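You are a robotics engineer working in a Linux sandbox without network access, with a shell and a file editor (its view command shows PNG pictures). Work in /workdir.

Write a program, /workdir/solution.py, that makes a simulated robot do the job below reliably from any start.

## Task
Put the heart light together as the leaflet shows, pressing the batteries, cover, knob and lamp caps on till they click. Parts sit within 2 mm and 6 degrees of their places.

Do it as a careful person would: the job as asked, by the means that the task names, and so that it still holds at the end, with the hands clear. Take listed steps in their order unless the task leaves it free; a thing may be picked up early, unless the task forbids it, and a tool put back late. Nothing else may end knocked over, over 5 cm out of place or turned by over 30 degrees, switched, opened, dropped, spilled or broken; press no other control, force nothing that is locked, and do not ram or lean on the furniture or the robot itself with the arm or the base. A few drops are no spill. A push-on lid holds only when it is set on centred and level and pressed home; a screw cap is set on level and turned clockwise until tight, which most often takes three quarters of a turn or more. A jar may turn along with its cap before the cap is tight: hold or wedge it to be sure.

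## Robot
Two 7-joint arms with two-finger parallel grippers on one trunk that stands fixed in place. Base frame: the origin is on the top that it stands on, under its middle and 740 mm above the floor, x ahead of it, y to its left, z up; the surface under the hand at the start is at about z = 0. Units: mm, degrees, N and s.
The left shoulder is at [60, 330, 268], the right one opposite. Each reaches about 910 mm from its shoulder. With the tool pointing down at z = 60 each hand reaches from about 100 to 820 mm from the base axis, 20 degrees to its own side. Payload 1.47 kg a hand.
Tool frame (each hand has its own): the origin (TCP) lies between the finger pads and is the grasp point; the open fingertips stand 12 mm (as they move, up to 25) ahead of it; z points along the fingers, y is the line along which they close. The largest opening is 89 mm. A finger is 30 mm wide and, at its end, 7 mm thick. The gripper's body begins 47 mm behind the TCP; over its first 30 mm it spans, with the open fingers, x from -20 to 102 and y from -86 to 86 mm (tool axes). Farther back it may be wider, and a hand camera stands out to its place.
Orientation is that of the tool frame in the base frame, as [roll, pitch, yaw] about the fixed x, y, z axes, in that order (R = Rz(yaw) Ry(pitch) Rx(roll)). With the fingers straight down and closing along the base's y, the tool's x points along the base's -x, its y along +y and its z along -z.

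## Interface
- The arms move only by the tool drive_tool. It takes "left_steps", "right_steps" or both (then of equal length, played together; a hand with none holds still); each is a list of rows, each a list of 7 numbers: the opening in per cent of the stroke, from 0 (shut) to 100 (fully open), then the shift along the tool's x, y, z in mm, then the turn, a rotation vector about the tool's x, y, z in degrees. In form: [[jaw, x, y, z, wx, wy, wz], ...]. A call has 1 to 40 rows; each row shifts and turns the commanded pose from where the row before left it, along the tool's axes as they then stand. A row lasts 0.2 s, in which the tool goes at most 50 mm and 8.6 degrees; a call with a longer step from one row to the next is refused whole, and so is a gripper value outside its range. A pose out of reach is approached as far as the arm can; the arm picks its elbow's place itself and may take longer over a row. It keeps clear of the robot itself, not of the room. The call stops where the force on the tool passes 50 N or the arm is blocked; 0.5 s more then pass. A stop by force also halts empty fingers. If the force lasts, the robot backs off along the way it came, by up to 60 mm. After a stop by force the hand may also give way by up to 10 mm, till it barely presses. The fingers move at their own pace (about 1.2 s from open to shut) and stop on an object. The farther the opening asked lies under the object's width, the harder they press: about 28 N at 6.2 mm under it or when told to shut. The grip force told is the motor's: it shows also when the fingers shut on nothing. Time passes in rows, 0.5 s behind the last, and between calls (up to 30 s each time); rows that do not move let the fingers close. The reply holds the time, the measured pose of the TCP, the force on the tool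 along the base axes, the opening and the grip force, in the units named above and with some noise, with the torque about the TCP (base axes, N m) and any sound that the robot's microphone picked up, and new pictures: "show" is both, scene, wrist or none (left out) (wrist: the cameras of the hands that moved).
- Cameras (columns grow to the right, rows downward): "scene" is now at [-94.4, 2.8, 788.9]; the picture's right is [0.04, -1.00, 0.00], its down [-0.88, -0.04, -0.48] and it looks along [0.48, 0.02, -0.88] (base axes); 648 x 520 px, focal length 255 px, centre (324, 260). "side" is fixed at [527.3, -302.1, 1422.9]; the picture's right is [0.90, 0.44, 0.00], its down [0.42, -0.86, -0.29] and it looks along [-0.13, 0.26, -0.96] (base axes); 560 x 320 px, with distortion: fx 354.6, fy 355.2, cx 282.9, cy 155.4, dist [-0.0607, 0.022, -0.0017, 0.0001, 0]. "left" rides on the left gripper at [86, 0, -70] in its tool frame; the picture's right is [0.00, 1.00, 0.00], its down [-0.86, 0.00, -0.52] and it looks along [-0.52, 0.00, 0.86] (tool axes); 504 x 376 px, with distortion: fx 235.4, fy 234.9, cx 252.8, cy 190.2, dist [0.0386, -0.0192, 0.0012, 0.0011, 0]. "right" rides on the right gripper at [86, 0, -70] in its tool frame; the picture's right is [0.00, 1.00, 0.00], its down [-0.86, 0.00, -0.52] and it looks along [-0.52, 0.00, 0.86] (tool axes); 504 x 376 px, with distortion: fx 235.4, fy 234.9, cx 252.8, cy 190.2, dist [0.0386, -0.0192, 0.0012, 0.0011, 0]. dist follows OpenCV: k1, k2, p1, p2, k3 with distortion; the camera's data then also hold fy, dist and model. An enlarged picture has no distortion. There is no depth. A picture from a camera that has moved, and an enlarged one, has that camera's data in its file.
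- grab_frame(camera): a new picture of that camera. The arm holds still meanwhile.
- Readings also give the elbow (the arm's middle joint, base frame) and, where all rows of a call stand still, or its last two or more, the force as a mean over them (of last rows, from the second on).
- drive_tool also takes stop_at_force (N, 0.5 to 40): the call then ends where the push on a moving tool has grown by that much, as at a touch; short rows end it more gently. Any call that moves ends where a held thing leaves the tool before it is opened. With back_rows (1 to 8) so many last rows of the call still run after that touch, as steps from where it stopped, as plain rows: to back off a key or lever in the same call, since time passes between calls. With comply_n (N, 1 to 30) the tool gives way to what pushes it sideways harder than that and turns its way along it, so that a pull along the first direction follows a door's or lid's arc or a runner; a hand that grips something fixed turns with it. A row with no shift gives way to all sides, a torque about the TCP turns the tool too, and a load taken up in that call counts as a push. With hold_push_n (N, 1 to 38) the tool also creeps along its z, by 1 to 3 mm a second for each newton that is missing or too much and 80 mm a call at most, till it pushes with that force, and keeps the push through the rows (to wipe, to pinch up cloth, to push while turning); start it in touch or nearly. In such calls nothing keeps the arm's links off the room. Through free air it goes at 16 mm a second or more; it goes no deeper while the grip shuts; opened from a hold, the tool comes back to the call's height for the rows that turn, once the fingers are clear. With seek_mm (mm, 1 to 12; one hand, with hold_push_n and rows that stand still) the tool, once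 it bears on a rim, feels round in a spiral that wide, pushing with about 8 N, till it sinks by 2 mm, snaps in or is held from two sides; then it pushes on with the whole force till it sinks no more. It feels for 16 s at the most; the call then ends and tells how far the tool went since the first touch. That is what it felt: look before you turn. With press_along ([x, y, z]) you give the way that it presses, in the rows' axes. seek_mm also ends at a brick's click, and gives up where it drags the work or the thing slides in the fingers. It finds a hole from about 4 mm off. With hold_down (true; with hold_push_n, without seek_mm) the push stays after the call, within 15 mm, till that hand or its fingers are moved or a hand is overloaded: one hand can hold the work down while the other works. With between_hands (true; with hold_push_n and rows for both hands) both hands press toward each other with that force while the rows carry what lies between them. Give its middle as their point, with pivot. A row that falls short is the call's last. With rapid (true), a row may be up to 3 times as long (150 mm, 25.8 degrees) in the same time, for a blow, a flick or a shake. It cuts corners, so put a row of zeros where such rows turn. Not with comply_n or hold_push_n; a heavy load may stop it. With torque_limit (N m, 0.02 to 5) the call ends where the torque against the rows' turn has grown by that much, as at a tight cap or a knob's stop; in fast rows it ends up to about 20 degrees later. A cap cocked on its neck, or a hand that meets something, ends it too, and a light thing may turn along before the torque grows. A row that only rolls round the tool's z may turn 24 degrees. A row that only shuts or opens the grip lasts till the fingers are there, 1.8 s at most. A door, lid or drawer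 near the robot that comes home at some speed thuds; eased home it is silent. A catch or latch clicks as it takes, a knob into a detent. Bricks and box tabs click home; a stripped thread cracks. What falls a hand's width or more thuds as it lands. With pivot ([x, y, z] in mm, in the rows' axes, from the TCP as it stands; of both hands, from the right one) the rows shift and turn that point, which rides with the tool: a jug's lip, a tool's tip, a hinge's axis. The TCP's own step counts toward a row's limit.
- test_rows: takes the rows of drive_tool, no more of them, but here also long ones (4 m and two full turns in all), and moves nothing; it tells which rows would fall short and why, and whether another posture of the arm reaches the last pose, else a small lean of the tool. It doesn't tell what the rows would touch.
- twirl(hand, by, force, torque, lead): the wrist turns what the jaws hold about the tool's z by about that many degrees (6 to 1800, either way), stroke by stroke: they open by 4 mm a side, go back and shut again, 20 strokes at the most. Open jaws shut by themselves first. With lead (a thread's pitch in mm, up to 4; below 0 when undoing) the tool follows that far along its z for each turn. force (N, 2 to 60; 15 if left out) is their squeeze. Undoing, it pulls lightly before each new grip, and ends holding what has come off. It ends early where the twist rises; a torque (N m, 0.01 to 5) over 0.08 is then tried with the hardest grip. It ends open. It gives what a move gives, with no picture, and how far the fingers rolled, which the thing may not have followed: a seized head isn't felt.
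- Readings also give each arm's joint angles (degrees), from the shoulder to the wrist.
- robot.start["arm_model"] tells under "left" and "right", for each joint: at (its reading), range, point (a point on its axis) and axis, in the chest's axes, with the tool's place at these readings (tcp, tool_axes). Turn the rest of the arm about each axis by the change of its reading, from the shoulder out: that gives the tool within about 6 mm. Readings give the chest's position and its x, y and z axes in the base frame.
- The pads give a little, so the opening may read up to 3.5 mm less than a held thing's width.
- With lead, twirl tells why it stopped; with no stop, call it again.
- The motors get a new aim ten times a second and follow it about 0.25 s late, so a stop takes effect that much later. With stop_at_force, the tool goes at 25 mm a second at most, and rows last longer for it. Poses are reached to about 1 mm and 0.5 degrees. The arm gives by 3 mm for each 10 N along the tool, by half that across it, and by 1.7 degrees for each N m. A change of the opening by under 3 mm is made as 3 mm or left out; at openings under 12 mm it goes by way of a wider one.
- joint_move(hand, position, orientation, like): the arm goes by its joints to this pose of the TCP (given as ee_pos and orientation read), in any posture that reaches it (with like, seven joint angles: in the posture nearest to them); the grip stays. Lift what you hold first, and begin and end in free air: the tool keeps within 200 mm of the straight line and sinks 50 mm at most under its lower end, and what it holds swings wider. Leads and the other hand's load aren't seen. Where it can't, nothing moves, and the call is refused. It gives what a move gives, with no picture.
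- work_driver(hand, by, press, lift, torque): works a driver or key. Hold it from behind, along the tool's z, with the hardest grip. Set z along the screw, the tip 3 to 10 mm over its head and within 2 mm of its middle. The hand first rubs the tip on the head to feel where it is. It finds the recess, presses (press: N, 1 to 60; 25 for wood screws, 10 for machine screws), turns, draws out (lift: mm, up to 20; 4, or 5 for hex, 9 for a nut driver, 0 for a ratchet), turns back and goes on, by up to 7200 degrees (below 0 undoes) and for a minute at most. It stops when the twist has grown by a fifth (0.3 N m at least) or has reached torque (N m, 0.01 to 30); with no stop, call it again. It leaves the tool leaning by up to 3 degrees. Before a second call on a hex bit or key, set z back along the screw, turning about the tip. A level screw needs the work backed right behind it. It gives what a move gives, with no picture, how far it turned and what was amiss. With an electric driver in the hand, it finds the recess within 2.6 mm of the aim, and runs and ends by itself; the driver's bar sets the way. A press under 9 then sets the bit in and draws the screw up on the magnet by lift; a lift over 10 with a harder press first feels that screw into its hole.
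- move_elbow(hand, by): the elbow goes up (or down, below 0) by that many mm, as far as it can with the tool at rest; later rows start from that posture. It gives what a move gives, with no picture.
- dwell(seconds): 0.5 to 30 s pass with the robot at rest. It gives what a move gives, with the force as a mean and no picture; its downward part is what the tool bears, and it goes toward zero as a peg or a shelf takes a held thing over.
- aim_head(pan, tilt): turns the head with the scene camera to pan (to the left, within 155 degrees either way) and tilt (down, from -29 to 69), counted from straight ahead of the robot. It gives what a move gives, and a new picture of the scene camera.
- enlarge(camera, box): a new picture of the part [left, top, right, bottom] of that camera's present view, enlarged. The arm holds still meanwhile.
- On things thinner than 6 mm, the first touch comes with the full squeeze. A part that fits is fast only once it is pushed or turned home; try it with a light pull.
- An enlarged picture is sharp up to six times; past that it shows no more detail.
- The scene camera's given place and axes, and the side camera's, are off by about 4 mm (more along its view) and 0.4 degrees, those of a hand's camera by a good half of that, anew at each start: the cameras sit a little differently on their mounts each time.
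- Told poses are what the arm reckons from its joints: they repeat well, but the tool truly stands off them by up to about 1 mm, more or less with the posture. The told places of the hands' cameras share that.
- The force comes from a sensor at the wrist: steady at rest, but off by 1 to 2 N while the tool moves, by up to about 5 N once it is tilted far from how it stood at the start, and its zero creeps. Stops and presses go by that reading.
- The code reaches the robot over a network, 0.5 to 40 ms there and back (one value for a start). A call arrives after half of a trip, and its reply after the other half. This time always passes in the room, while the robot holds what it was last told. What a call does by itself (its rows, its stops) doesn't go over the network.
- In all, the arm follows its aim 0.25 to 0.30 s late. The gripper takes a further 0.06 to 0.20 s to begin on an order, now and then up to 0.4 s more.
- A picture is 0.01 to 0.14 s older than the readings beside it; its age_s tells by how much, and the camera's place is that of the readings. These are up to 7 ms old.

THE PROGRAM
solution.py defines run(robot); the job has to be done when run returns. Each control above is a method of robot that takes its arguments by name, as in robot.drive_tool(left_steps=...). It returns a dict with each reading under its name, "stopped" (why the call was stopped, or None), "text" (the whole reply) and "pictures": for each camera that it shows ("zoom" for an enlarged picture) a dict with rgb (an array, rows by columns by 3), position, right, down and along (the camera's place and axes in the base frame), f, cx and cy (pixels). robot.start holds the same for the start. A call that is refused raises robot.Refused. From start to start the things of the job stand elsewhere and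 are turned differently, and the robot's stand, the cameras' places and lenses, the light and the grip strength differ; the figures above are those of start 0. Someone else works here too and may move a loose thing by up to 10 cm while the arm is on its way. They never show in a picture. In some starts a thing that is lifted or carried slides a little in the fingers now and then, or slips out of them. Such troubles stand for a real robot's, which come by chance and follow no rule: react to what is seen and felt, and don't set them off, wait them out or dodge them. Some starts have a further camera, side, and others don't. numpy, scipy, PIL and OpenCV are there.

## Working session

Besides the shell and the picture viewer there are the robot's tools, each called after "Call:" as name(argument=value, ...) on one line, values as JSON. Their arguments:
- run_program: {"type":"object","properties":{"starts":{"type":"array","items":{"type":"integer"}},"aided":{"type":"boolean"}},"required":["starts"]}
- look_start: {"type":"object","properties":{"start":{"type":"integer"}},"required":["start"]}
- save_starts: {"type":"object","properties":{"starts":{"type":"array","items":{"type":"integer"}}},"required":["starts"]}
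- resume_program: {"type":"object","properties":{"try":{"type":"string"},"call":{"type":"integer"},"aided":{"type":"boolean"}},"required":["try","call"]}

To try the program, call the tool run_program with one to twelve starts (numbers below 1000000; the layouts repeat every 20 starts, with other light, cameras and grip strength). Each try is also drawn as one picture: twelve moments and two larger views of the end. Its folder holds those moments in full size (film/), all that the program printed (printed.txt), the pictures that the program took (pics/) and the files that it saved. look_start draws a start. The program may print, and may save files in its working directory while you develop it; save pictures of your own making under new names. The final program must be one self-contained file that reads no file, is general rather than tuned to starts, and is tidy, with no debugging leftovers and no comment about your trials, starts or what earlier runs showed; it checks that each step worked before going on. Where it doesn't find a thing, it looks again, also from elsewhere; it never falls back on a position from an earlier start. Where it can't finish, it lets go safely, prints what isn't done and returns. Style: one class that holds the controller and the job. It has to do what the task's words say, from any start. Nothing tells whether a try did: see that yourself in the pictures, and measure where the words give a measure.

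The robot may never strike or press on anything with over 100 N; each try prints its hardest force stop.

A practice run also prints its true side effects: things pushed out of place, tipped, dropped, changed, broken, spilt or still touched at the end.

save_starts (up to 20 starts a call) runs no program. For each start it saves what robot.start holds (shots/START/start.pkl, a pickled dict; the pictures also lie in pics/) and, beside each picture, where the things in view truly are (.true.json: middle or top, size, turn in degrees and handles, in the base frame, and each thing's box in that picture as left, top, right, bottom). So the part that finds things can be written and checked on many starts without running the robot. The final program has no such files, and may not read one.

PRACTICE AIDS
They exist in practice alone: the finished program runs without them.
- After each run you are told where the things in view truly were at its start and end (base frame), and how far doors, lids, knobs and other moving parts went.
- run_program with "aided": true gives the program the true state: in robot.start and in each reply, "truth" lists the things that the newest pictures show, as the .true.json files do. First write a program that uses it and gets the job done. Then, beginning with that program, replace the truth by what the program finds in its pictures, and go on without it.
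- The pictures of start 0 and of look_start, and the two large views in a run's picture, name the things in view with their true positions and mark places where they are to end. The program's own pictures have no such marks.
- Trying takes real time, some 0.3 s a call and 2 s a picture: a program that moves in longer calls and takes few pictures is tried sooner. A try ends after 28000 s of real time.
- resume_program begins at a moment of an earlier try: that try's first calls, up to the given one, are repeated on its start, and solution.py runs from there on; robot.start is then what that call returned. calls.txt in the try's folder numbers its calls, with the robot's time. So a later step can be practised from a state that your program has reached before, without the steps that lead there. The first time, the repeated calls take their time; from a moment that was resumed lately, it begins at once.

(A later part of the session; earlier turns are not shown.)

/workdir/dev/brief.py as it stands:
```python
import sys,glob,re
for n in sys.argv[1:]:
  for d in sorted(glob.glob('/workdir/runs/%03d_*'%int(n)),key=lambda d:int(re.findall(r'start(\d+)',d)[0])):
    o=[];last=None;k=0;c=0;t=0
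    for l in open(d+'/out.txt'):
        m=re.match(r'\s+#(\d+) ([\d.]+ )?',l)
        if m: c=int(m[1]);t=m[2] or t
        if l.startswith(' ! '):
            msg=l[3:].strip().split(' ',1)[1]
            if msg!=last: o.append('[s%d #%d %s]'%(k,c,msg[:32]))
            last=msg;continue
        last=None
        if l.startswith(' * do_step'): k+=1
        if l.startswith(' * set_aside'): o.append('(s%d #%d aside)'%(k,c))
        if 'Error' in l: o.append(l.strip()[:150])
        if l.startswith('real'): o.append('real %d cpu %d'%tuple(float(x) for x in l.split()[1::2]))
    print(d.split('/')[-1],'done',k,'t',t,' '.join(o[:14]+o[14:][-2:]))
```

Call:
run_program(starts=[55,56,57,58,59,60,61,62,63,64,65,67], aided=true)

```text
start 55: the program ran to its end; ended at 1032 s after 765 calls; force stops 0; side effects: none; picture: runs/021_start55/film.png
truly, at the start (base frame, mm): lamp board middle [397.0, -70.0, 21.0], turned -91.0 degrees; red card heart middle [433.0, 194.0, 17.0], turned -90.0 degrees; silver card heart middle [419.0, -339.0, 17.0], turned -87.0 degrees; orange battery middle [355.0, 350.0, 12.0], turned -90.0 degrees; orange battery middle [273.0, 364.0, 11.0], turned 9.0 degrees; pink battery cover middle [280.0, -500.0, 21.0], turned -50.0 degrees; black knob middle [364.0, -524.0, 14.0], turned -97.0 degrees; red lamp cap middle [105.0, 234.0, 10.0], turned -136.0 degrees; red lamp cap middle [494.0, -508.0, 16.0], turned 9.0 degrees; white lamp cap middle [262.0, -376.0, 16.0], turned 19.0 degrees; white lamp cap middle [305.0, -367.0, 16.0], turned 116.0 degrees; white lamp cap middle [279.0, 290.0, 16.0], turned -90.0 degrees; white lamp cap middle [187.0, 121.0, 10.0], turned 97.0 degrees; yellow lamp cap middle [456.0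, 350.0, 16.0], turned -3.0 degrees; yellow lamp cap middle [280.0, -423.0, 16.0], turned 76.0 degrees; yellow lamp cap middle [156.0, 177.0, 10.0], turned -120.0 degrees
truly, at the end (base frame, mm): lamp board middle [397.0, -70.0, 21.0], turned -91.0 degrees; red card heart middle [396.0, -70.0, 25.0], turned -91.0 degrees; silver card heart middle [396.0, -70.0, 30.0], turned -91.0 degrees; orange battery middle [416.0, -70.0, 31.0], turned -91.0 degrees; orange battery middle [390.0, -70.0, 31.0], turned -91.0 degrees; pink battery cover middle [403.0, -70.0, 37.0], turned 89.0 degrees; black knob middle [318.0, -157.0, 33.0], turned -37.0 degrees; red lamp cap middle [319.0, -69.0, 43.0], turned -155.0 degrees; red lamp cap middle [447.0, -71.0, 43.0], turned 30.0 degrees; white lamp cap middle [360.0, -33.0, 43.0], turned -1.0 degrees; white lamp cap middle [450.0, 8.0, 43.0], turned -106.0 degrees; white lamp cap middle [448.0, -150.0, 43.0], turned -131.0 degrees; white lamp cap middle [359.0, -105.0, 43.0], turned 37.0 degrees; yellow lamp cap middle [400.0, 2.0, 43.0], turned 98.0 degrees; yellow lamp cap middle [473.0, -111.0, 43.0], turned 136.0 degrees; yellow lamp cap middle [474.0, -31.0, 43.0], turned -180.0 degrees
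battery: it slipped out of the fingers; looking again.
silver heart: it slipped out of the fingers; looking again.
cover: it slipped out of the fingers; looking again.
white cap: it is not where it was seen; looking again.
white cap: it is not where it was seen; looking again.
white cap: it slipped out of the fingers; looking again.
yellow cap: it slipped out of the fingers; looking again.
The heart light is put together.

start 56: the program ran to its end; ended at 1182 s after 853 calls; force stops 0; side effects: none; picture: runs/021_start56/film.png
truly, at the start (base frame, mm): lamp board middle [396.0, 35.0, 21.0], turned -95.0 degrees; red card heart middle [419.0, 285.0, 17.0], turned -90.0 degrees; silver card heart middle [418.0, -225.0, 17.0], turned -90.0 degrees; orange battery middle [475.0, 422.0, 11.0], turned -13.0 degrees; orange battery middle [373.0, 462.0, 11.0], turned -70.0 degrees; pink battery cover middle [357.0, -383.0, 21.0], turned 171.0 degrees; black knob middle [519.0, -400.0, 14.0], turned -48.0 degrees; red lamp cap middle [194.0, 334.0, 10.0], turned -178.0 degrees; red lamp cap middle [294.0, -366.0, 16.0], turned -15.0 degrees; white lamp cap middle [305.0, -220.0, 16.0], turned -16.0 degrees; white lamp cap middle [296.0, -323.0, 16.0], turned 110.0 degrees; white lamp cap middle [277.0, 393.0, 16.0], turned -66.0 degrees; white lamp cap middle [217.0, 291.0, 10.0], turned 169.0 degrees; yellow lamp cap middle [446.0, 474.0, 16.0], turned 154.0 degrees; yellow lamp cap middle [504.0, -354.0, 16.0], turned 53.0 degrees; yellow lamp cap middle [176.0, 231.0, 10.0], turned 159.0 degrees
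truly, at the end (base frame, mm): lamp board middle [396.0, 35.0, 21.0], turned -95.0 degrees; red card heart middle [395.0, 36.0, 25.0], turned -95.0 degrees; silver card heart middle [395.0, 35.0, 30.0], turned -95.0 degrees; orange battery middle [415.0, 33.0, 31.0], turned -95.0 degrees; orange battery middle [389.0, 35.0, 31.0], turned -95.0 degrees; pink battery cover middle [402.0, 34.0, 37.0], turned -95.0 degrees; black knob middle [311.0, -46.0, 33.0], turned 25.0 degrees; red lamp cap middle [446.0, 30.0, 43.0], turned -12.0 degrees; red lamp cap middle [318.0, 41.0, 43.0], turned -18.0 degrees; white lamp cap middle [361.0, 74.0, 43.0], turned 107.0 degrees; white lamp cap middle [441.0, -48.0, 43.0], turned 150.0 degrees; white lamp cap middle [455.0, 109.0, 43.0], turned -105.0 degrees; white lamp cap middle [355.0, 2.0, 43.0], turned -131.0 degrees; yellow lamp cap middle [404.0, 106.0, 43.0], turned 94.0 degrees; yellow lamp cap middle [468.0, -12.0, 43.0], turned 92.0 degrees; yellow lamp cap middle [475.0, 68.0, 43.0], turned 156.0 degrees
battery: it slipped out of the fingers; looking again.
silver heart: it slipped out of the fingers; looking again.
knob: it slipped out of the fingers; looking again.
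red cap: it slipped out of the fingers; looking again.
red cap: it slipped out of the fingers; looking again.
The heart light is put together.

start 57: the program ran to its end; ended at 376 s after 251 calls; force stops 0; side effects: none; picture: runs/021_start57/film.png
truly, at the start (base frame, mm): lamp board middle [375.0, -9.0, 21.0], turned -94.0 degrees; red card heart middle [369.0, 235.0, 17.0], turned -90.0 degrees; silver card heart middle [368.0, -275.0, 17.0], turned -90.0 degrees; orange battery middle [388.0, 374.0, 11.0], turned -56.0 degrees; orange battery middle [428.0, 388.0, 11.0], turned 94.0 degrees; pink battery cover middle [293.0, -415.0, 21.0], turned -91.0 degrees; black knob middle [418.0, -451.0, 14.0], turned 39.0 degrees; red lamp cap middle [91.0, 218.0, 10.0], turned 114.0 degrees; red lamp cap middle [229.0, -478.0, 13.0], turned -97.0 degrees; white lamp cap middle [215.0, -205.0, 16.0], turned -90.0 degrees; white lamp cap middle [231.0, -407.0, 16.0], turned -129.0 degrees; white lamp cap middle [212.0, 348.0, 16.0], turned 52.0 degrees; white lamp cap middle [135.0, 151.0, 10.0], turned 45.0 degrees; yellow lamp cap middle [259.0, 415.0, 16.0], turned 3.0 degrees; yellow lamp cap middle [215.0, -315.0, 16.0], turned -90.0 degrees; yellow lamp cap middle [167.0, 216.0, 10.0], turned 89.0 degrees
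truly, at the end (base frame, mm): lamp board middle [375.0, -9.0, 21.0], turned -94.0 degrees; red card heart middle [369.0, 235.0, 17.0], turned -90.0 degrees; silver card heart middle [368.0, -275.0, 17.0], turned -90.0 degrees; orange battery middle [394.0, -10.0, 31.0], turned -94.0 degrees; orange battery middle [395.0, 173.0, 24.0], turned -8.0 degrees; pink battery cover middle [293.0, -415.0, 21.0], turned -91.0 degrees; black knob middle [418.0, -451.0, 14.0], turned 39.0 degrees; red lamp cap middle [91.0, 218.0, 10.0], turned 114.0 degrees; red lamp cap middle [229.0, -478.0, 13.0], turned -97.0 degrees; white lamp cap middle [215.0, -205.0, 16.0], turned -90.0 degrees; white lamp cap middle [231.0, -407.0, 16.0], turned -129.0 degrees; white lamp cap middle [212.0, 348.0, 16.0], turned 52.0 degrees; white lamp cap middle [135.0, 151.0, 10.0], turned 45.0 degrees; yellow lamp cap middle [259.0, 415.0, 16.0], turned 3.0 degrees; yellow lamp cap middle [215.0, -315.0, 16.0], turned -90.0 degrees; yellow lamp cap middle [167.0, 216.0, 10.0], turned 89.0 degrees
battery: it slipped out of the fingers; looking again.
battery: it is nowhere to be seen; looking again.
battery: it is nowhere to be seen; looking again.

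start 58: the program ran to its end; ended at 1226 s after 922 calls; force stops 0; side effects: none; picture: runs/021_start58/film.png
truly, at the start (base frame, mm): lamp board middle [381.0, 27.0, 21.0], turned -90.0 degrees; red card heart middle [419.0, 285.0, 17.0], turned -90.0 degrees; silver card heart middle [418.0, -225.0, 17.0], turned -90.0 degrees; orange battery middle [335.0, 490.0, 9.0], turned 98.0 degrees; orange battery middle [315.0, 421.0, 11.0], turned 174.0 degrees; pink battery cover middle [331.0, -401.0, 21.0], turned -124.0 degrees; black knob middle [511.0, -366.0, 14.0], turned 109.0 degrees; red lamp cap middle [73.0, 208.0, 10.0], turned 40.0 degrees; red lamp cap middle [403.0, -427.0, 13.0], turned -160.0 degrees; white lamp cap middle [456.0, -354.0, 16.0], turned 84.0 degrees; white lamp cap middle [260.0, -288.0, 16.0], turned 7.0 degrees; white lamp cap middle [265.0, 380.0, 16.0], turned -90.0 degrees; white lamp cap middle [216.0, 292.0, 10.0], turned -66.0 degrees; yellow lamp cap middle [223.0, 427.0, 14.0], turned 97.0 degrees; yellow lamp cap middle [302.0, -216.0, 16.0], turned -101.0 degrees; yellow lamp cap middle [173.0, 239.0, 10.0], turned -49.0 degrees
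truly, at the end (base frame, mm): lamp board middle [381.0, 27.0, 21.0], turned -90.0 degrees; red card heart middle [379.0, 28.0, 25.0], turned -90.0 degrees; silver card heart middle [379.0, 27.0, 30.0], turned -90.0 degrees; orange battery middle [374.0, 27.0, 31.0], turned -90.0 degrees; orange battery middle [400.0, 27.0, 32.0], turned -90.0 degrees; pink battery cover middle [387.0, 27.0, 37.0], turned -91.0 degrees; black knob middle [303.0, -61.0, 33.0], turned 149.0 degrees; red lamp cap middle [431.0, 27.0, 43.0], turned 66.0 degrees; red lamp cap middle [303.0, 27.0, 43.0], turned 137.0 degrees; white lamp cap middle [433.0, -52.0, 43.0], turned 124.0 degrees; white lamp cap middle [343.0, -9.0, 43.0], turned -33.0 degrees; white lamp cap middle [433.0, 106.0, 43.0], turned -129.0 degrees; white lamp cap middle [343.0, 63.0, 43.0], turned -90.0 degrees; yellow lamp cap middle [383.0, -45.0, 43.0], turned 39.0 degrees; yellow lamp cap middle [457.0, -13.0, 43.0], turned -1.0 degrees; yellow lamp cap middle [457.0, 67.0, 43.0], turned -29.0 degrees
battery: it slipped out of the fingers; looking again.
silver heart: it slipped out of the fingers; looking again.
cover: it slipped out of the fingers; looking again.
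red cap: it slipped out of the fingers; looking again.
red cap: the fingers met something on their way down; looking again.
red cap: the fingers met something on their way down; looking again.
yellow cap: it slipped out of the fingers; looking again.
The heart light is put together.

start 59: the program ran to its end; ended at 1468 s after 1095 calls; force stops 1, the hardest at 50 N; side effects: none; picture: runs/021_start59/film.png
truly, at the start (base frame, mm): lamp board middle [346.0, -30.0, 21.0], turned -91.0 degrees; red card heart middle [369.0, 235.0, 17.0], turned -90.0 degrees; silver card heart middle [368.0, -275.0, 17.0], turned -90.0 degrees; orange battery middle [404.0, 382.0, 11.0], turned -47.0 degrees; orange battery middle [321.0, 412.0, 11.0], turned 54.0 degrees; pink battery cover middle [286.0, -461.0, 21.0], turned 53.0 degrees; black knob middle [451.0, -450.0, 14.0], turned 151.0 degrees; red lamp cap middle [62.0, 232.0, 10.0], turned 169.0 degrees; red lamp cap middle [180.0, -477.0, 13.0], turned -177.0 degrees; white lamp cap middle [249.0, -287.0, 16.0], turned 3.0 degrees; white lamp cap middle [233.0, -380.0, 16.0], turned 116.0 degrees; white lamp cap middle [248.0, 330.0, 16.0], turned 161.0 degrees; white lamp cap middle [161.0, 208.0, 10.0], turned 133.0 degrees; yellow lamp cap middle [213.0, 420.0, 16.0], turned -148.0 degrees; yellow lamp cap middle [215.0, -315.0, 16.0], turned -90.0 degrees; yellow lamp cap middle [212.0, 207.0, 16.0], turned 32.0 degrees
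truly, at the end (base frame, mm): lamp board middle [344.0, -31.0, 21.0], turned -92.0 degrees; red card heart middle [343.0, -31.0, 25.0], turned -92.0 degrees; silver card heart middle [343.0, -31.0, 30.0], turned -92.0 degrees; orange battery middle [363.0, -32.0, 31.0], turned -92.0 degrees; orange battery middle [337.0, -31.0, 31.0], turned -92.0 degrees; pink battery cover middle [350.0, -31.0, 37.0], turned 88.0 degrees; black knob middle [264.0, -117.0, 33.0], turned -149.0 degrees; red lamp cap middle [394.0, -33.0, 43.0], turned 80.0 degrees; red lamp cap middle [266.0, -29.0, 43.0], turned -170.0 degrees; white lamp cap middle [305.0, -66.0, 43.0], turned -37.0 degrees; white lamp cap middle [394.0, -112.0, 43.0], turned 156.0 degrees; white lamp cap middle [398.0, 46.0, 43.0], turned 141.0 degrees; white lamp cap middle [307.0, 6.0, 43.0], turned -80.0 degrees; yellow lamp cap middle [348.0, 41.0, 43.0], turned -121.0 degrees; yellow lamp cap middle [419.0, -73.0, 43.0], turned -70.0 degrees; yellow lamp cap middle [421.0, 7.0, 43.0], turned -174.0 degrees
battery: it slipped out of the fingers; looking again.
red heart: it slipped out of the fingers; looking again.
cover: it slipped out of the fingers; looking again.
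knob: it is not where it was seen; looking again.
white cap: it slipped out of the fingers; looking again.
yellow cap: it slipped out of the fingers; looking again.
yellow cap: the fingers met something on their way down; looking again.
yellow cap: the fingers met something on their way down; looking again.
yellow cap: the fingers met something on their way down; looking again.
yellow cap: the fingers met something on their way down; looking again.
yellow cap: the fingers met something on their way down; looking again.
yellow cap: the fingers met something on their way down; looking again.
yellow cap: the fingers met something on their way down; looking again.
yellow cap: the fingers met something on their way down; looking again.
yellow cap: the fingers met something on their way down; looking again.
yellow cap: neither hand can get at it; looking again.
yellow cap: the fingers met something on their way down; looking again.
yellow cap: the arm was stopped on its way; looking again.
The heart light is put together.

start 60: the program ran to its end; ended at 736 s after 539 calls; force stops 0; side effects: none; picture: runs/021_start60/film.png
truly, at the start (base frame, mm): lamp board middle [400.0, 32.0, 21.0], turned -90.0 degrees; red card heart middle [419.0, 285.0, 17.0], turned -90.0 degrees; silver card heart middle [418.0, -225.0, 17.0], turned -90.0 degrees; orange battery middle [436.0, 413.0, 11.0], turned -24.0 degrees; orange battery middle [452.0, 465.0, 11.0], turned -173.0 degrees; pink battery cover middle [345.0, -377.0, 21.0], turned -90.0 degrees; black knob middle [480.0, -365.0, 14.0], turned 37.0 degrees; red lamp cap middle [156.0, 281.0, 10.0], turned 149.0 degrees; red lamp cap middle [271.0, -399.0, 16.0], turned 4.0 degrees;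 white lamp cap middle [305.0, -141.0, 16.0], turned -95.0 degrees; white lamp cap middle [233.0, -328.0, 16.0], turned 159.0 degrees; white lamp cap middle [218.0, 393.0, 10.0], turned 175.0 degrees; white lamp cap middle [176.0, 337.0, 10.0], turned 173.0 degrees; yellow lamp cap middle [303.0, 447.0, 16.0], turned -117.0 degrees; yellow lamp cap middle [283.0, -208.0, 16.0], turned 138.0 degrees; yellow lamp cap middle [284.0, 344.0, 16.0], turned 1.0 degrees
truly, at the end (base frame, mm): lamp board middle [398.0, 6.0, 21.0], turned -90.0 degrees; red card heart middle [398.0, 6.0, 25.0], turned -90.0 degrees; silver card heart middle [397.0, 6.0, 30.0], turned -90.0 degrees; orange battery middle [417.0, 6.0, 31.0], turned -90.0 degrees; orange battery middle [391.0, 6.0, 31.0], turned -90.0 degrees; pink battery cover middle [404.0, 6.0, 37.0], turned -90.0 degrees; black knob middle [321.0, -82.0, 33.0], turned 97.0 degrees; red lamp cap middle [320.0, 6.0, 43.0], turned 136.0 degrees; red lamp cap middle [367.0, 12.0, 33.0], turned -53.0 degrees; white lamp cap middle [305.0, -141.0, 16.0], turned -95.0 degrees; white lamp cap middle [233.0, -328.0, 16.0], turned 159.0 degrees; white lamp cap middle [218.0, 393.0, 10.0], turned 175.0 degrees; white lamp cap middle [176.0, 337.0, 10.0], turned 173.0 degrees; yellow lamp cap middle [303.0, 447.0, 16.0], turned -117.0 degrees; yellow lamp cap middle [283.0, -208.0, 16.0], turned 138.0 degrees; yellow lamp cap middle [284.0, 344.0, 16.0], turned 1.0 degrees
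battery: it slipped out of the fingers; looking again.
cover: it is not where it was seen; looking again.
cover: it slipped out of the fingers; looking again.
red cap: it slipped out of the fingers; looking again.
red cap: neither hand can get at it; looking again.
red cap: neither hand can get at it; looking again.

start 61: the program ran to its end; ended at 1519 s after 1145 calls; force stops 0; side effects: none; picture: runs/021_start61/film.png
truly, at the start (base frame, mm): lamp board middle [354.0, -84.0, 21.0], turned -90.0 degrees; red card heart middle [419.0, 185.0, 17.0], turned -90.0 degrees; silver card heart middle [418.0, -325.0, 17.0], turned -90.0 degrees; orange battery middle [369.0, 312.0, 11.0], turned 1.0 degrees; orange battery middle [243.0, 411.0, 5.0], turned -140.0 degrees; pink battery cover middle [373.0, -507.0, 21.0], turned -136.0 degrees; black knob middle [468.0, -494.0, 14.0], turned -95.0 degrees; red lamp cap middle [274.0, 174.0, 16.0], turned 151.0 degrees; red lamp cap middle [286.0, -505.0, 16.0], turned 146.0 degrees; white lamp cap middle [269.0, -381.0, 16.0], turned 41.0 degrees; white lamp cap middle [234.0, -430.0, 16.0], turned 162.0 degrees; white lamp cap middle [265.0, 280.0, 16.0], turned -90.0 degrees; white lamp cap middle [136.0, 105.0, 10.0], turned -13.0 degrees; yellow lamp cap middle [443.0, 327.0, 16.0], turned 3.0 degrees; yellow lamp cap middle [290.0, -440.0, 16.0], turned 84.0 degrees; yellow lamp cap middle [124.0, 175.0, 10.0], turned -131.0 degrees
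truly, at the end (base frame, mm): lamp board middle [354.0, -83.0, 21.0], turned -90.0 degrees; red card heart middle [353.0, -84.0, 25.0], turned -90.0 degrees; silver card heart middle [353.0, -84.0, 30.0], turned -90.0 degrees; orange battery middle [373.0, -83.0, 31.0], turned -90.0 degrees; orange battery middle [347.0, -83.0, 31.0], turned -90.0 degrees; pink battery cover middle [360.0, -83.0, 37.0], turned -90.0 degrees; black knob middle [276.0, -171.0, 33.0], turned -38.0 degrees; red lamp cap middle [404.0, -83.0, 43.0], turned 78.0 degrees; red lamp cap middle [276.0, -83.0, 43.0], turned -114.0 degrees; white lamp cap middle [406.0, -4.0, 43.0], turned 101.0 degrees; white lamp cap middle [316.0, -47.0, 43.0], turned -57.0 degrees; white lamp cap middle [406.0, -162.0, 43.0], turned -130.0 degrees; white lamp cap middle [316.0, -119.0, 43.0], turned -92.0 degrees; yellow lamp cap middle [430.0, -123.0, 43.0], turned -32.0 degrees; yellow lamp cap middle [356.0, -155.0, 43.0], turned 149.0 degrees; yellow lamp cap middle [430.0, -43.0, 43.0], turned -102.0 degrees
battery: it slipped out of the fingers; looking again.
silver heart: it slipped out of the fingers; looking again.
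knob: it is not where it was seen; looking again.
knob: it slipped out of the fingers; looking again.
knob: it is not where it was seen; looking again.
knob: it is not where it was seen; looking again.
knob: it is not where it was seen; looking again.
knob: it is not where it was seen; looking again.
knob: it is not where it was seen; looking again.
knob: it is not where it was seen; looking again.
knob: it is not where it was seen; looking again.
red cap: it slipped out of the fingers; looking again.
red cap: it is not where it was seen; looking again.
white cap: it is not where it was seen; looking again.
yellow cap: it slipped out of the fingers; looking again.
yellow cap: the fingers met something on their way down; looking again.
yellow cap: the fingers met something on their way down; looking again.
yellow cap: the fingers met something on their way down; looking again.
The heart light is put together.

start 62: the program ran to its end; ended at 1564 s after 1139 calls; force stops 0; side effects: none; picture: runs/021_start62/film.png
truly, at the start (base frame, mm): lamp board middle [253.0, -76.0, 21.0], turned -86.0 degrees; red card heart middle [325.0, 186.0, 17.0], turned -89.0 degrees; silver card heart middle [318.0, -325.0, 17.0], turned -90.0 degrees; orange battery middle [244.0, 339.0, 12.0], turned -89.0 degrees; orange battery middle [387.0, 372.0, 11.0], turned -178.0 degrees; pink battery cover middle [247.0, -531.0, 19.0], turned 118.0 degrees; black knob middle [319.0, -528.0, 8.0], turned -116.0 degrees; red lamp cap middle [83.0, 219.0, 10.0], turned 51.0 degrees; red lamp cap middle [169.0, -514.0, 16.0], turned -2.0 degrees; white lamp cap middle [193.0, -262.0, 16.0], turned 150.0 degrees; white lamp cap middle [160.0, 298.0, 16.0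], turned -99.0 degrees; white lamp cap middle [57.0, 148.0, 10.0], turned -165.0 degrees; yellow lamp cap middle [200.0, 352.0, 16.0], turned -62.0 degrees; yellow lamp cap middle [305.0, -463.0, 16.0], turned -104.0 degrees; yellow lamp cap middle [41.0, 205.0, 10.0], turned -130.0 degrees; yellow lamp cap middle [165.0, -310.0, 16.0], turned -90.0 degrees
truly, at the end (base frame, mm): lamp board middle [253.0, -76.0, 21.0], turned -86.0 degrees; red card heart middle [252.0, -76.0, 25.0], turned -86.0 degrees; silver card heart middle [253.0, -76.0, 30.0], turned -86.0 degrees; orange battery middle [246.0, -77.0, 31.0], turned -86.0 degrees; orange battery middle [272.0, -75.0, 32.0], turned -86.0 degrees; pink battery cover middle [259.0, -76.0, 37.0], turned -86.0 degrees; black knob middle [212.0, -206.0, 11.0], turned 94.0 degrees; red lamp cap middle [83.0, 219.0, 10.0], turned 51.0 degrees; red lamp cap middle [169.0, -514.0, 16.0], turned -2.0 degrees; white lamp cap middle [193.0, -262.0, 16.0], turned 150.0 degrees; white lamp cap middle [132.0, -424.0, 16.0], turned -124.0 degrees; white lamp cap middle [160.0, 298.0, 16.0], turned -99.0 degrees; white lamp cap middle [57.0, 148.0, 10.0], turned -165.0 degrees; yellow lamp cap middle [200.0, 352.0, 16.0], turned -62.0 degrees; yellow lamp cap middle [305.0, -463.0, 16.0], turned -104.0 degrees; yellow lamp cap middle [41.0, 205.0, 10.0], turned -130.0 degrees
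battery: it slipped out of the fingers; looking again.
silver heart: it slipped out of the fingers; looking again.
knob: it slipped out of the fingers; looking again.
knob: it is not where it was seen; looking again.
knob: it is not where it was seen; looking again.
knob: it is not where it was seen; looking again.
knob: it is not where it was seen; looking again.
knob: it is not where it was seen; looking again.
knob: it is not where it was seen; looking again.
knob: it is not where it was seen; looking again.
knob: it is not where it was seen; looking again.
knob: it is not where it was seen; looking again.
knob: it is not where it was seen; looking again.
knob: it is not where it was seen; looking again.
knob: it is not where it was seen; looking again.
knob: it is not where it was seen; looking again.
knob: it is not where it was seen; looking again.
knob: it is not where it was seen; looking again.
knob: it is not where it was seen; looking again.
knob: it is not where it was seen; looking again.
knob: it is not where it was seen; looking again.
knob: it is not where it was seen; looking again.
knob: it is not where it was seen; looking again.
knob: it is not where it was seen; looking again.
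knob: it is not where it was seen; looking again.
knob: it is not where it was seen; looking again.
knob: it is not where it was seen; looking again.
knob: it is not where it was seen; looking again.
knob: it is not where it was seen; looking again.
knob: it is not where it was seen; looking again.
knob: it is not where it was seen; looking again.
knob: it is not where it was seen; looking again.
knob: it is not where it was seen; looking again.
knob: it is not where it was seen; looking again.
knob: it is not where it was seen; looking again.
knob: it is nowhere to be seen; looking again.
knob: it is not where it was seen; looking again.
knob: it is not where it was seen; looking again.
knob: it is not where it was seen; looking again.
knob: it is not where it was seen; looking again.
knob: the fingers did not close on it; looking again.
knob: it is not where it was seen; looking again.
Stopped: the knob could not be fitted. Not fitted: knob, red cap, red cap, white cap, white cap, white cap, white cap, yellow cap, yellow cap, yellow cap, yellow cap

start 63: the program ran to its end; ended at 1261 s after 919 calls; force stops 0; side effects: none; picture: runs/021_start63/film.png
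truly, at the start (base frame, mm): lamp board middle [359.0, 28.0, 21.0], turned -9.0 degrees; red card heart middle [369.0, 285.0, 17.0], turned -90.0 degrees; silver card heart middle [368.0, -225.0, 17.0], turned -90.0 degrees; orange battery middle [315.0, 447.0, 13.0], turned 9.0 degrees; orange battery middle [408.0, 470.0, 11.0], turned 129.0 degrees; pink battery cover middle [311.0, -380.0, 21.0], turned -63.0 degrees; black knob middle [396.0, -427.0, 8.0], turned 135.0 degrees; red lamp cap middle [86.0, 228.0, 10.0], turned 35.0 degrees; red lamp cap middle [466.0, -468.0, 10.0], turned 13.0 degrees; white lamp cap middle [215.0, -155.0, 16.0], turned -90.0 degrees; white lamp cap middle [244.0, -292.0, 16.0], turned -128.0 degrees; white lamp cap middle [215.0, 380.0, 16.0], turned -90.0 degrees; white lamp cap middle [238.0, 267.0, 16.0], turned 44.0 degrees; yellow lamp cap middle [201.0, 428.0, 16.0], turned -57.0 degrees; yellow lamp cap middle [232.0, -249.0, 16.0], turned 41.0 degrees; yellow lamp cap middle [135.0, 249.0, 10.0], turned -23.0 degrees
truly, at the end (base frame, mm): lamp board middle [359.0, 28.0, 21.0], turned -10.0 degrees; red card heart middle [359.0, 26.0, 25.0], turned -10.0 degrees; silver card heart middle [360.0, 27.0, 30.0], turned -10.0 degrees; orange battery middle [358.0, 21.0, 31.0], turned -10.0 degrees; orange battery middle [362.0, 47.0, 31.0], turned -9.0 degrees; pink battery cover middle [360.0, 34.0, 37.0], turned -9.0 degrees; black knob middle [433.0, -64.0, 33.0], turned 94.0 degrees; red lamp cap middle [368.0, 77.0, 43.0], turned 57.0 degrees; red lamp cap middle [346.0, -49.0, 43.0], turned 58.0 degrees; white lamp cap middle [388.0, -16.0, 43.0], turned -50.0 degrees; white lamp cap middle [317.0, -4.0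, 43.0], turned 16.0 degrees; white lamp cap middle [446.0, 66.0, 43.0], turned -79.0 degrees; white lamp cap middle [290.0, 92.0, 43.0], turned 25.0 degrees; yellow lamp cap middle [332.0, 110.0, 43.0], turned -137.0 degrees; yellow lamp cap middle [431.0, 18.0, 43.0], turned 81.0 degrees; yellow lamp cap middle [411.0, 96.0, 43.0], turned 32.0 degrees
battery: it slipped out of the fingers; looking again.
silver heart: it slipped out of the fingers; looking again.
cover: it slipped out of the fingers; looking again.
red cap: it slipped out of the fingers; looking again.
white cap: it slipped out of the fingers; looking again.
The heart light is put together.

start 64: the program ran to its end; ended at 1091 s after 754 calls; force stops 0; side effects: none; picture: runs/021_start64/film.png
truly, at the start (base frame, mm): lamp board middle [382.0, -123.0, 21.0], turned -92.0 degrees; red card heart middle [419.0, 135.0, 17.0], turned -90.0 degrees; silver card heart middle [418.0, -375.0, 17.0], turned -90.0 degrees; orange battery middle [276.0, 292.0, 11.0], turned -164.0 degrees; orange battery middle [453.0, 303.0, 11.0], turned 119.0 degrees; pink battery cover middle [409.0, -554.0, 21.0], turned -3.0 degrees; black knob middle [494.0, -579.0, 8.0], turned -46.0 degrees; red lamp cap middle [186.0, 176.0, 10.0], turned -87.0 degrees; red lamp cap middle [327.0, -578.0, 10.0], turned -163.0 degrees; white lamp cap middle [265.0, -305.0, 16.0], turned -90.0 degrees; white lamp cap middle [265.0, -470.0, 16.0], turned -90.0 degrees; white lamp cap middle [279.0, 242.0, 16.0], turned -73.0 degrees; white lamp cap middle [273.0, 183.0, 16.0], turned -10.0 degrees; yellow lamp cap middle [380.0, 336.0, 10.0], turned -12.0 degrees; yellow lamp cap middle [278.0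, -432.0, 16.0], turned 88.0 degrees; yellow lamp cap middle [79.0, 81.0, 10.0], turned 103.0 degrees
truly, at the end (base frame, mm): lamp board middle [382.0, -123.0, 21.0], turned -92.0 degrees; red card heart middle [382.0, -123.0, 25.0], turned -92.0 degrees; silver card heart middle [382.0, -123.0, 30.0], turned -92.0 degrees; orange battery middle [375.0, -123.0, 31.0], turned -92.0 degrees; orange battery middle [401.0, -123.0, 31.0], turned -92.0 degrees; pink battery cover middle [388.0, -123.0, 37.0], turned 88.0 degrees; black knob middle [301.0, -208.0, 33.0], turned 14.0 degrees; red lamp cap middle [432.0, -124.0, 43.0], turned 0.0 degrees; red lamp cap middle [304.0, -120.0, 43.0], turned -117.0 degrees; white lamp cap middle [343.0, -158.0, 43.0], turned -130.0 degrees; white lamp cap middle [432.0, -204.0, 43.0], turned -88.0 degrees; white lamp cap middle [437.0, -46.0, 43.0], turned -93.0 degrees; white lamp cap middle [345.0, -86.0, 43.0], turned 52.0 degrees; yellow lamp cap middle [386.0, -51.0, 43.0], turned 8.0 degrees; yellow lamp cap middle [382.0, -195.0, 43.0], turned 128.0 degrees; yellow lamp cap middle [459.0, -85.0, 43.0], turned 40.0 degrees
battery: it slipped out of the fingers; looking again.
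red heart: it slipped out of the fingers; looking again.
silver heart: it slipped out of the fingers; looking again.
cover: it slipped out of the fingers; looking again.
red cap: it is not where it was seen; looking again.
red cap: it slipped out of the fingers; looking again.
white cap: it is not where it was seen; looking again.
yellow cap: it slipped out of the fingers; looking again.
The heart light is put together.

start 65: the program ran to its end; ended at 1069 s after 772 calls; force stops 0; side effects: none; picture: runs/021_start65/film.png
truly, at the start (base frame, mm): lamp board middle [408.0, -118.0, 21.0], turned -96.0 degrees; red card heart middle [427.0, 140.0, 17.0], turned -88.0 degrees; silver card heart middle [418.0, -375.0, 17.0], turned -90.0 degrees; orange battery middle [478.0, 276.0, 11.0], turned 54.0 degrees; orange battery middle [479.0, 340.0, 10.0], turned 66.0 degrees; pink battery cover middle [350.0, -564.0, 21.0], turned 72.0 degrees; black knob middle [513.0, -541.0, 14.0], turned -146.0 degrees; red lamp cap middle [257.0, 152.0, 16.0], turned 89.0 degrees; red lamp cap middle [424.0, -520.0, 16.0], turned -106.0 degrees; white lamp cap middle [272.0, -323.0, 16.0], turned -79.0 degrees; white lamp cap middle [241.0, -473.0, 16.0], turned 93.0 degrees; white lamp cap middle [219.0, 223.0, 10.0], turned -137.0 degrees; white lamp cap middle [185.0, 105.0, 10.0], turned -89.0 degrees; yellow lamp cap middle [235.0, 283.0, 16.0], turned 142.0 degrees; yellow lamp cap middle [292.0, -439.0, 16.0], turned -176.0 degrees; yellow lamp cap middle [169.0, 45.0, 10.0], turned 161.0 degrees
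truly, at the end (base frame, mm): lamp board middle [405.0, -141.0, 21.0], turned -96.0 degrees; red card heart middle [403.0, -141.0, 25.0], turned -96.0 degrees; silver card heart middle [404.0, -141.0, 30.0], turned -96.0 degrees; orange battery middle [423.0, -143.0, 31.0], turned -96.0 degrees; orange battery middle [398.0, -140.0, 31.0], turned -96.0 degrees; pink battery cover middle [411.0, -142.0, 37.0], turned 84.0 degrees; black knob middle [318.0, -221.0, 33.0], turned -86.0 degrees; red lamp cap middle [454.0, -146.0, 43.0], turned 10.0 degrees; red lamp cap middle [327.0, -133.0, 43.0], turned -47.0 degrees; white lamp cap middle [363.0, -173.0, 43.0], turned -99.0 degrees; white lamp cap middle [464.0, -68.0, 43.0], turned 132.0 degrees; white lamp cap middle [370.0, -101.0, 43.0], turned 109.0 degrees; white lamp cap middle [448.0, -225.0, 43.0], turned 153.0 degrees; yellow lamp cap middle [476.0, -188.0, 43.0], turned 82.0 degrees; yellow lamp cap middle [399.0, -213.0, 43.0], turned -116.0 degrees; yellow lamp cap middle [414.0, -70.0, 43.0], turned 120.0 degrees
battery: it slipped out of the fingers; looking again.
cover: it slipped out of the fingers; looking again.
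white cap: it slipped out of the fingers; looking again.
white cap: it slipped out of the fingers; looking again.
white cap: it is not where it was seen; looking again.
white cap: it is not where it was seen; looking again.
white cap: the fingers met something on their way down; looking again.
The heart light is put together.

start 67: the program ran to its end; ended at 549 s after 377 calls; force stops 0; side effects: none; picture: runs/021_start67/film.png
truly, at the start (base frame, mm): lamp board middle [397.0, -114.0, 21.0], turned -91.0 degrees; red card heart middle [419.0, 135.0, 17.0], turned -90.0 degrees; silver card heart middle [418.0, -375.0, 17.0], turned -90.0 degrees; orange battery middle [492.0, 317.0, 11.0], turned 22.0 degrees; orange battery middle [382.0, 314.0, 12.0], turned -59.0 degrees; pink battery cover middle [418.0, -555.0, 21.0], turned 137.0 degrees; black knob middle [512.0, -562.0, 14.0], turned 31.0 degrees; red lamp cap middle [171.0, 53.0, 10.0], turned -15.0 degrees; red lamp cap middle [336.0, -578.0, 10.0], turned -133.0 degrees; white lamp cap middle [265.0, -305.0, 16.0], turned -90.0 degrees; white lamp cap middle [280.0, -483.0, 16.0], turned 2.0 degrees; white lamp cap middle [244.0, 216.0, 16.0], turned -155.0 degrees; white lamp cap middle [285.0, 113.0, 16.0], turned 147.0 degrees; yellow lamp cap middle [436.0, 320.0, 16.0], turned -27.0 degrees; yellow lamp cap middle [278.0, -433.0, 16.0], turned -72.0 degrees; yellow lamp cap middle [261.0, 47.0, 16.0], turned 85.0 degrees
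truly, at the end (base frame, mm): lamp board middle [397.0, -114.0, 21.0], turned -91.0 degrees; red card heart middle [419.0, 135.0, 17.0], turned -90.0 degrees; silver card heart middle [418.0, -375.0, 17.0], turned -90.0 degrees; orange battery middle [416.0, -114.0, 31.0], turned -91.0 degrees; orange battery middle [407.0, 8.0, 21.0], turned -76.0 degrees; pink battery cover middle [418.0, -555.0, 21.0], turned 137.0 degrees; black knob middle [512.0, -562.0, 14.0], turned 31.0 degrees; red lamp cap middle [171.0, 53.0, 10.0], turned -15.0 degrees; red lamp cap middle [336.0, -578.0, 10.0], turned -133.0 degrees; white lamp cap middle [265.0, -305.0, 16.0], turned -90.0 degrees; white lamp cap middle [280.0, -483.0, 16.0], turned 2.0 degrees; white lamp cap middle [244.0, 216.0, 16.0], turned -155.0 degrees; white lamp cap middle [285.0, 113.0, 16.0], turned 147.0 degrees; yellow lamp cap middle [436.0, 320.0, 16.0], turned -27.0 degrees; yellow lamp cap middle [278.0, -433.0, 16.0], turned -72.0 degrees; yellow lamp cap middle [261.0, 47.0, 16.0], turned 85.0 degrees
battery: it slipped out of the fingers; looking again.
battery: it is not where it was seen; looking again.
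battery: neither hand can get at it; looking again.
battery: neither hand can get at it; looking again.
battery: neither hand can get at it; looking again.
battery: neither hand can get at it; looking again.
```

```bash
cd /workdir && cp main.py dev/main_021.py
python3 dev/brief.py 21 | tail -60; cat dev/lg.py | head -40; cat dev/raw.py
```

```text
021_start55 done 16 t 1031.7  [s1 #77 it slipped out of the fingers] [s3 #168 it slipped out of the fingers] [s4 #216 it slipped out of the fingers] (s6 #334 aside) [s10 #455 it is not where it was seen] [s10 #464 it is not where it was seen] [s11 #518 it slipped out of the fingers] (s11 #543 aside) [s14 #651 it slipped out of the fingers] (s14 #679 aside) (s14 #701 aside) real 1607 cpu 56
021_start56 done 16 t 1182.1  [s1 #77 it slipped out of the fingers] [s3 #156 it slipped out of the fingers] [s5 #243 it slipped out of the fingers] (s5 #295 aside) (s5 #319 aside) (s5 #345 aside) [s6 #393 it slipped out of the fingers] (s7 #466 aside) [s7 #484 it slipped out of the fingers] (s15 #821 aside) real 1777 cpu 80
021_start57 done 1 t 375.2  [s1 #83 it slipped out of the fingers] [s1 #137 it is nowhere to be seen] [s1 #192 it is nowhere to be seen] [s1 #249 it is nowhere to be seen] real 440 cpu 27
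021_start58 done 16 t 1226.5  [s0 #50 it slipped out of the fingers] (s0 #75 aside) [s3 #178 it slipped out of the fingers] [s4 #224 it slipped out of the fingers] [s6 #304 it slipped out of the fingers] [s6 #320 the fingers met something on the] [s6 #337 the fingers met something on the] (s6 #363 aside) (s6 #391 aside) (s7 #486 aside) (s10 #624 aside) (s12 #703 aside) [s14 #780 it slipped out of the fingers] (s14 #805 aside) (s15 #890 aside) real 1790 cpu 67
021_start59 done 16 t 1468.1  [s0 #46 it slipped out of the fingers] (s0 #81 aside) [s2 #171 it slipped out of the fingers] [s4 #251 it slipped out of the fingers] [s5 #292 it is not where it was seen] (s6 #380 aside) (s7 #473 aside) [s10 #592 it slipped out of the fingers] (s14 #755 aside) [s15 #805 it slipped out of the fingers] [s15 #819 the fingers met something on the] [s15 #835 the fingers met something on the] [s15 #849 the fingers met something on the] [s15 #867 the fingers met something on the] (s15 #1063 aside) real 2161 cpu 117
021_start60 done 7 t 735.9  [s0 #48 it slipped out of the fingers] (s0 #79 aside) [s4 #203 it is not where it was seen] [s4 #227 it slipped out of the fingers] (s6 #340 aside) (s7 #438 aside) [s7 #456 it slipped out of the fingers] [s7 #467 neither hand can get at it] [s7 #481 neither hand can get at it] [s7 #537 it is nowhere to be seen] real 969 cpu 56
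021_start61 done 16 t 1518.8  [s0 #50 it slipped out of the fingers] (s1 #152 aside) [s3 #229 it slipped out of the fingers] [s5 #300 it is not where it was seen] [s5 #327 it slipped out of the fingers] [s5 #334 it is not where it was seen] [s5 #345 it is not where it was seen] [s5 #358 it is not where it was seen] [s5 #370 it is not where it was seen] [s5 #390 it is not where it was seen] [s5 #404 it is not where it was seen] [s5 #420 it is not where it was seen] [s7 #506 it slipped out of the fingers] [s7 #527 it is not where it was seen] (s15 #1113 aside) real 2129 cpu 116
021_start62 done 5 t 1564.3  [s0 #52 it slipped out of the fingers] [s3 #184 it slipped out of the fingers] [s5 #298 it slipped out of the fingers] [s5 #312 it is not where it was seen] [s5 #324 it is not where it was seen] [s5 #343 it is not where it was seen] [s5 #351 it is not where it was seen] [s5 #360 it is not where it was seen] [s5 #375 it is not where it was seen] [s5 #384 it is not where it was seen] [s5 #399 it is not where it was seen] [s5 #417 it is not where it was seen] [s5 #426 it is not where it was seen] [s5 #435 it is not where it was seen] [s5 #1133 the knob could not be fitted] real 1747 cpu 206
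021_start63 done 16 t 1261.0  [s0 #48 it slipped out of the fingers] [s3 #159 it slipped out of the fingers] [s4 #218 it slipped out of the fingers] (s6 #305 aside) [s6 #323 it slipped out of the fingers] (s7 #407 aside) (s9 #486 aside) [s10 #533 it slipped out of the fingers] (s10 #603 aside) (s10 #630 aside) (s10 #656 aside) (s10 #694 aside) (s13 #829 aside) real 2128 cpu 93
021_start64 done 16 t 1090.9  [s0 #47 it slipped out of the fingers] (s0 #75 aside) [s2 #157 it slipped out of the fingers] [s3 #206 it slipped out of the fingers] [s4 #257 it slipped out of the fingers] [s6 #330 it is not where it was seen] [s7 #382 it slipped out of the fingers] (s7 #410 aside) [s11 #562 it is not where it was seen] [s15 #717 it slipped out of the fingers] real 1651 cpu 64
021_start65 done 16 t 1069.0  [s0 #50 it slipped out of the fingers] (s0 #78 aside) [s4 #217 it slipped out of the fingers] (s4 #243 aside) (s4 #272 aside) (s9 #456 aside) [s10 #507 it slipped out of the fingers] [s11 #559 it slipped out of the fingers] [s11 #566 it is not where it was seen] [s11 #575 it is not where it was seen] [s11 #596 the fingers met something on the] (s11 #623 aside) real 1846 cpu 85
021_start67 done 1 t 548.5  [s0 #50 it slipped out of the fingers] [s1 #98 it is not where it was seen] [s1 #130 neither hand can get at it] [s1 #191 neither hand can get at it] [s1 #252 neither hand can get at it] [s1 #314 neither hand can get at it] [s1 #375 neither hand can get at it] real 651 cpu 46
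"""dev/lg.py RUN.START from to : log lines between call numbers"""
import sys,re
sys.path.insert(0,'/workdir/dev')
from replay import rundir
a,b=int(sys.argv[2]),int(sys.argv[3]);c=0;nt=0
for l in open(rundir(sys.argv[1])+'/out.txt'):
    m=re.match(r'\s+#(\d+)',l)
    if m: c=int(m[1])
    if a<=c<=b:
        nt=nt+1 if ' test ' in l else 0
        if nt>int(sys.argv[4] if len(sys.argv)>4 else 2): continue
        l=re.sub(r'<pose=[^>]*n=(\d+)>',r'v\1',l.strip());l=re.sub(r'\s+',' ',l).replace(', ',',').replace("{'stop_at_force': ",'{').replace('drive ','').replace('name=','').replace('pose=','').replace(' hand would fall short','')
        l=re.sub(r"'stopped in row \d+ \(\w+ hand\): TOUCH'",'TOUCH',l)
        print(l[:260])
"""dev/raw.py RUN.START N ... : raw pictures (nearest later call with a picture) -> v/a.png"""
import sys,os,cv2,numpy as np
sys.path.insert(0,'/workdir/dev')
from replay import *
from mont import mont
ims=[]
for a in sys.argv[1:]:
    if '.' in a: run=a;st,calls=load(a);continue
    n=int(a)
    while not(isinstance(calls[n-1][2],dict) and calls[n-1][2].get('pictures')): n+=1
    im=cv2.imdecode(calls[n-1][2]['pictures']['zoom']['rgb'],1)[...,::-1].copy()
    cv2.putText(im,'%s #%d'%(run,n),(5,25),0,.8,(0,255,255),2);ims.append(im)
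cols=min(len(ims),int(os.environ.get('C',3)))
cv2.imwrite('/workdir/v/a.png',mont(ims,cols,int(os.environ.get('W',min(700,1500//cols)))))
```

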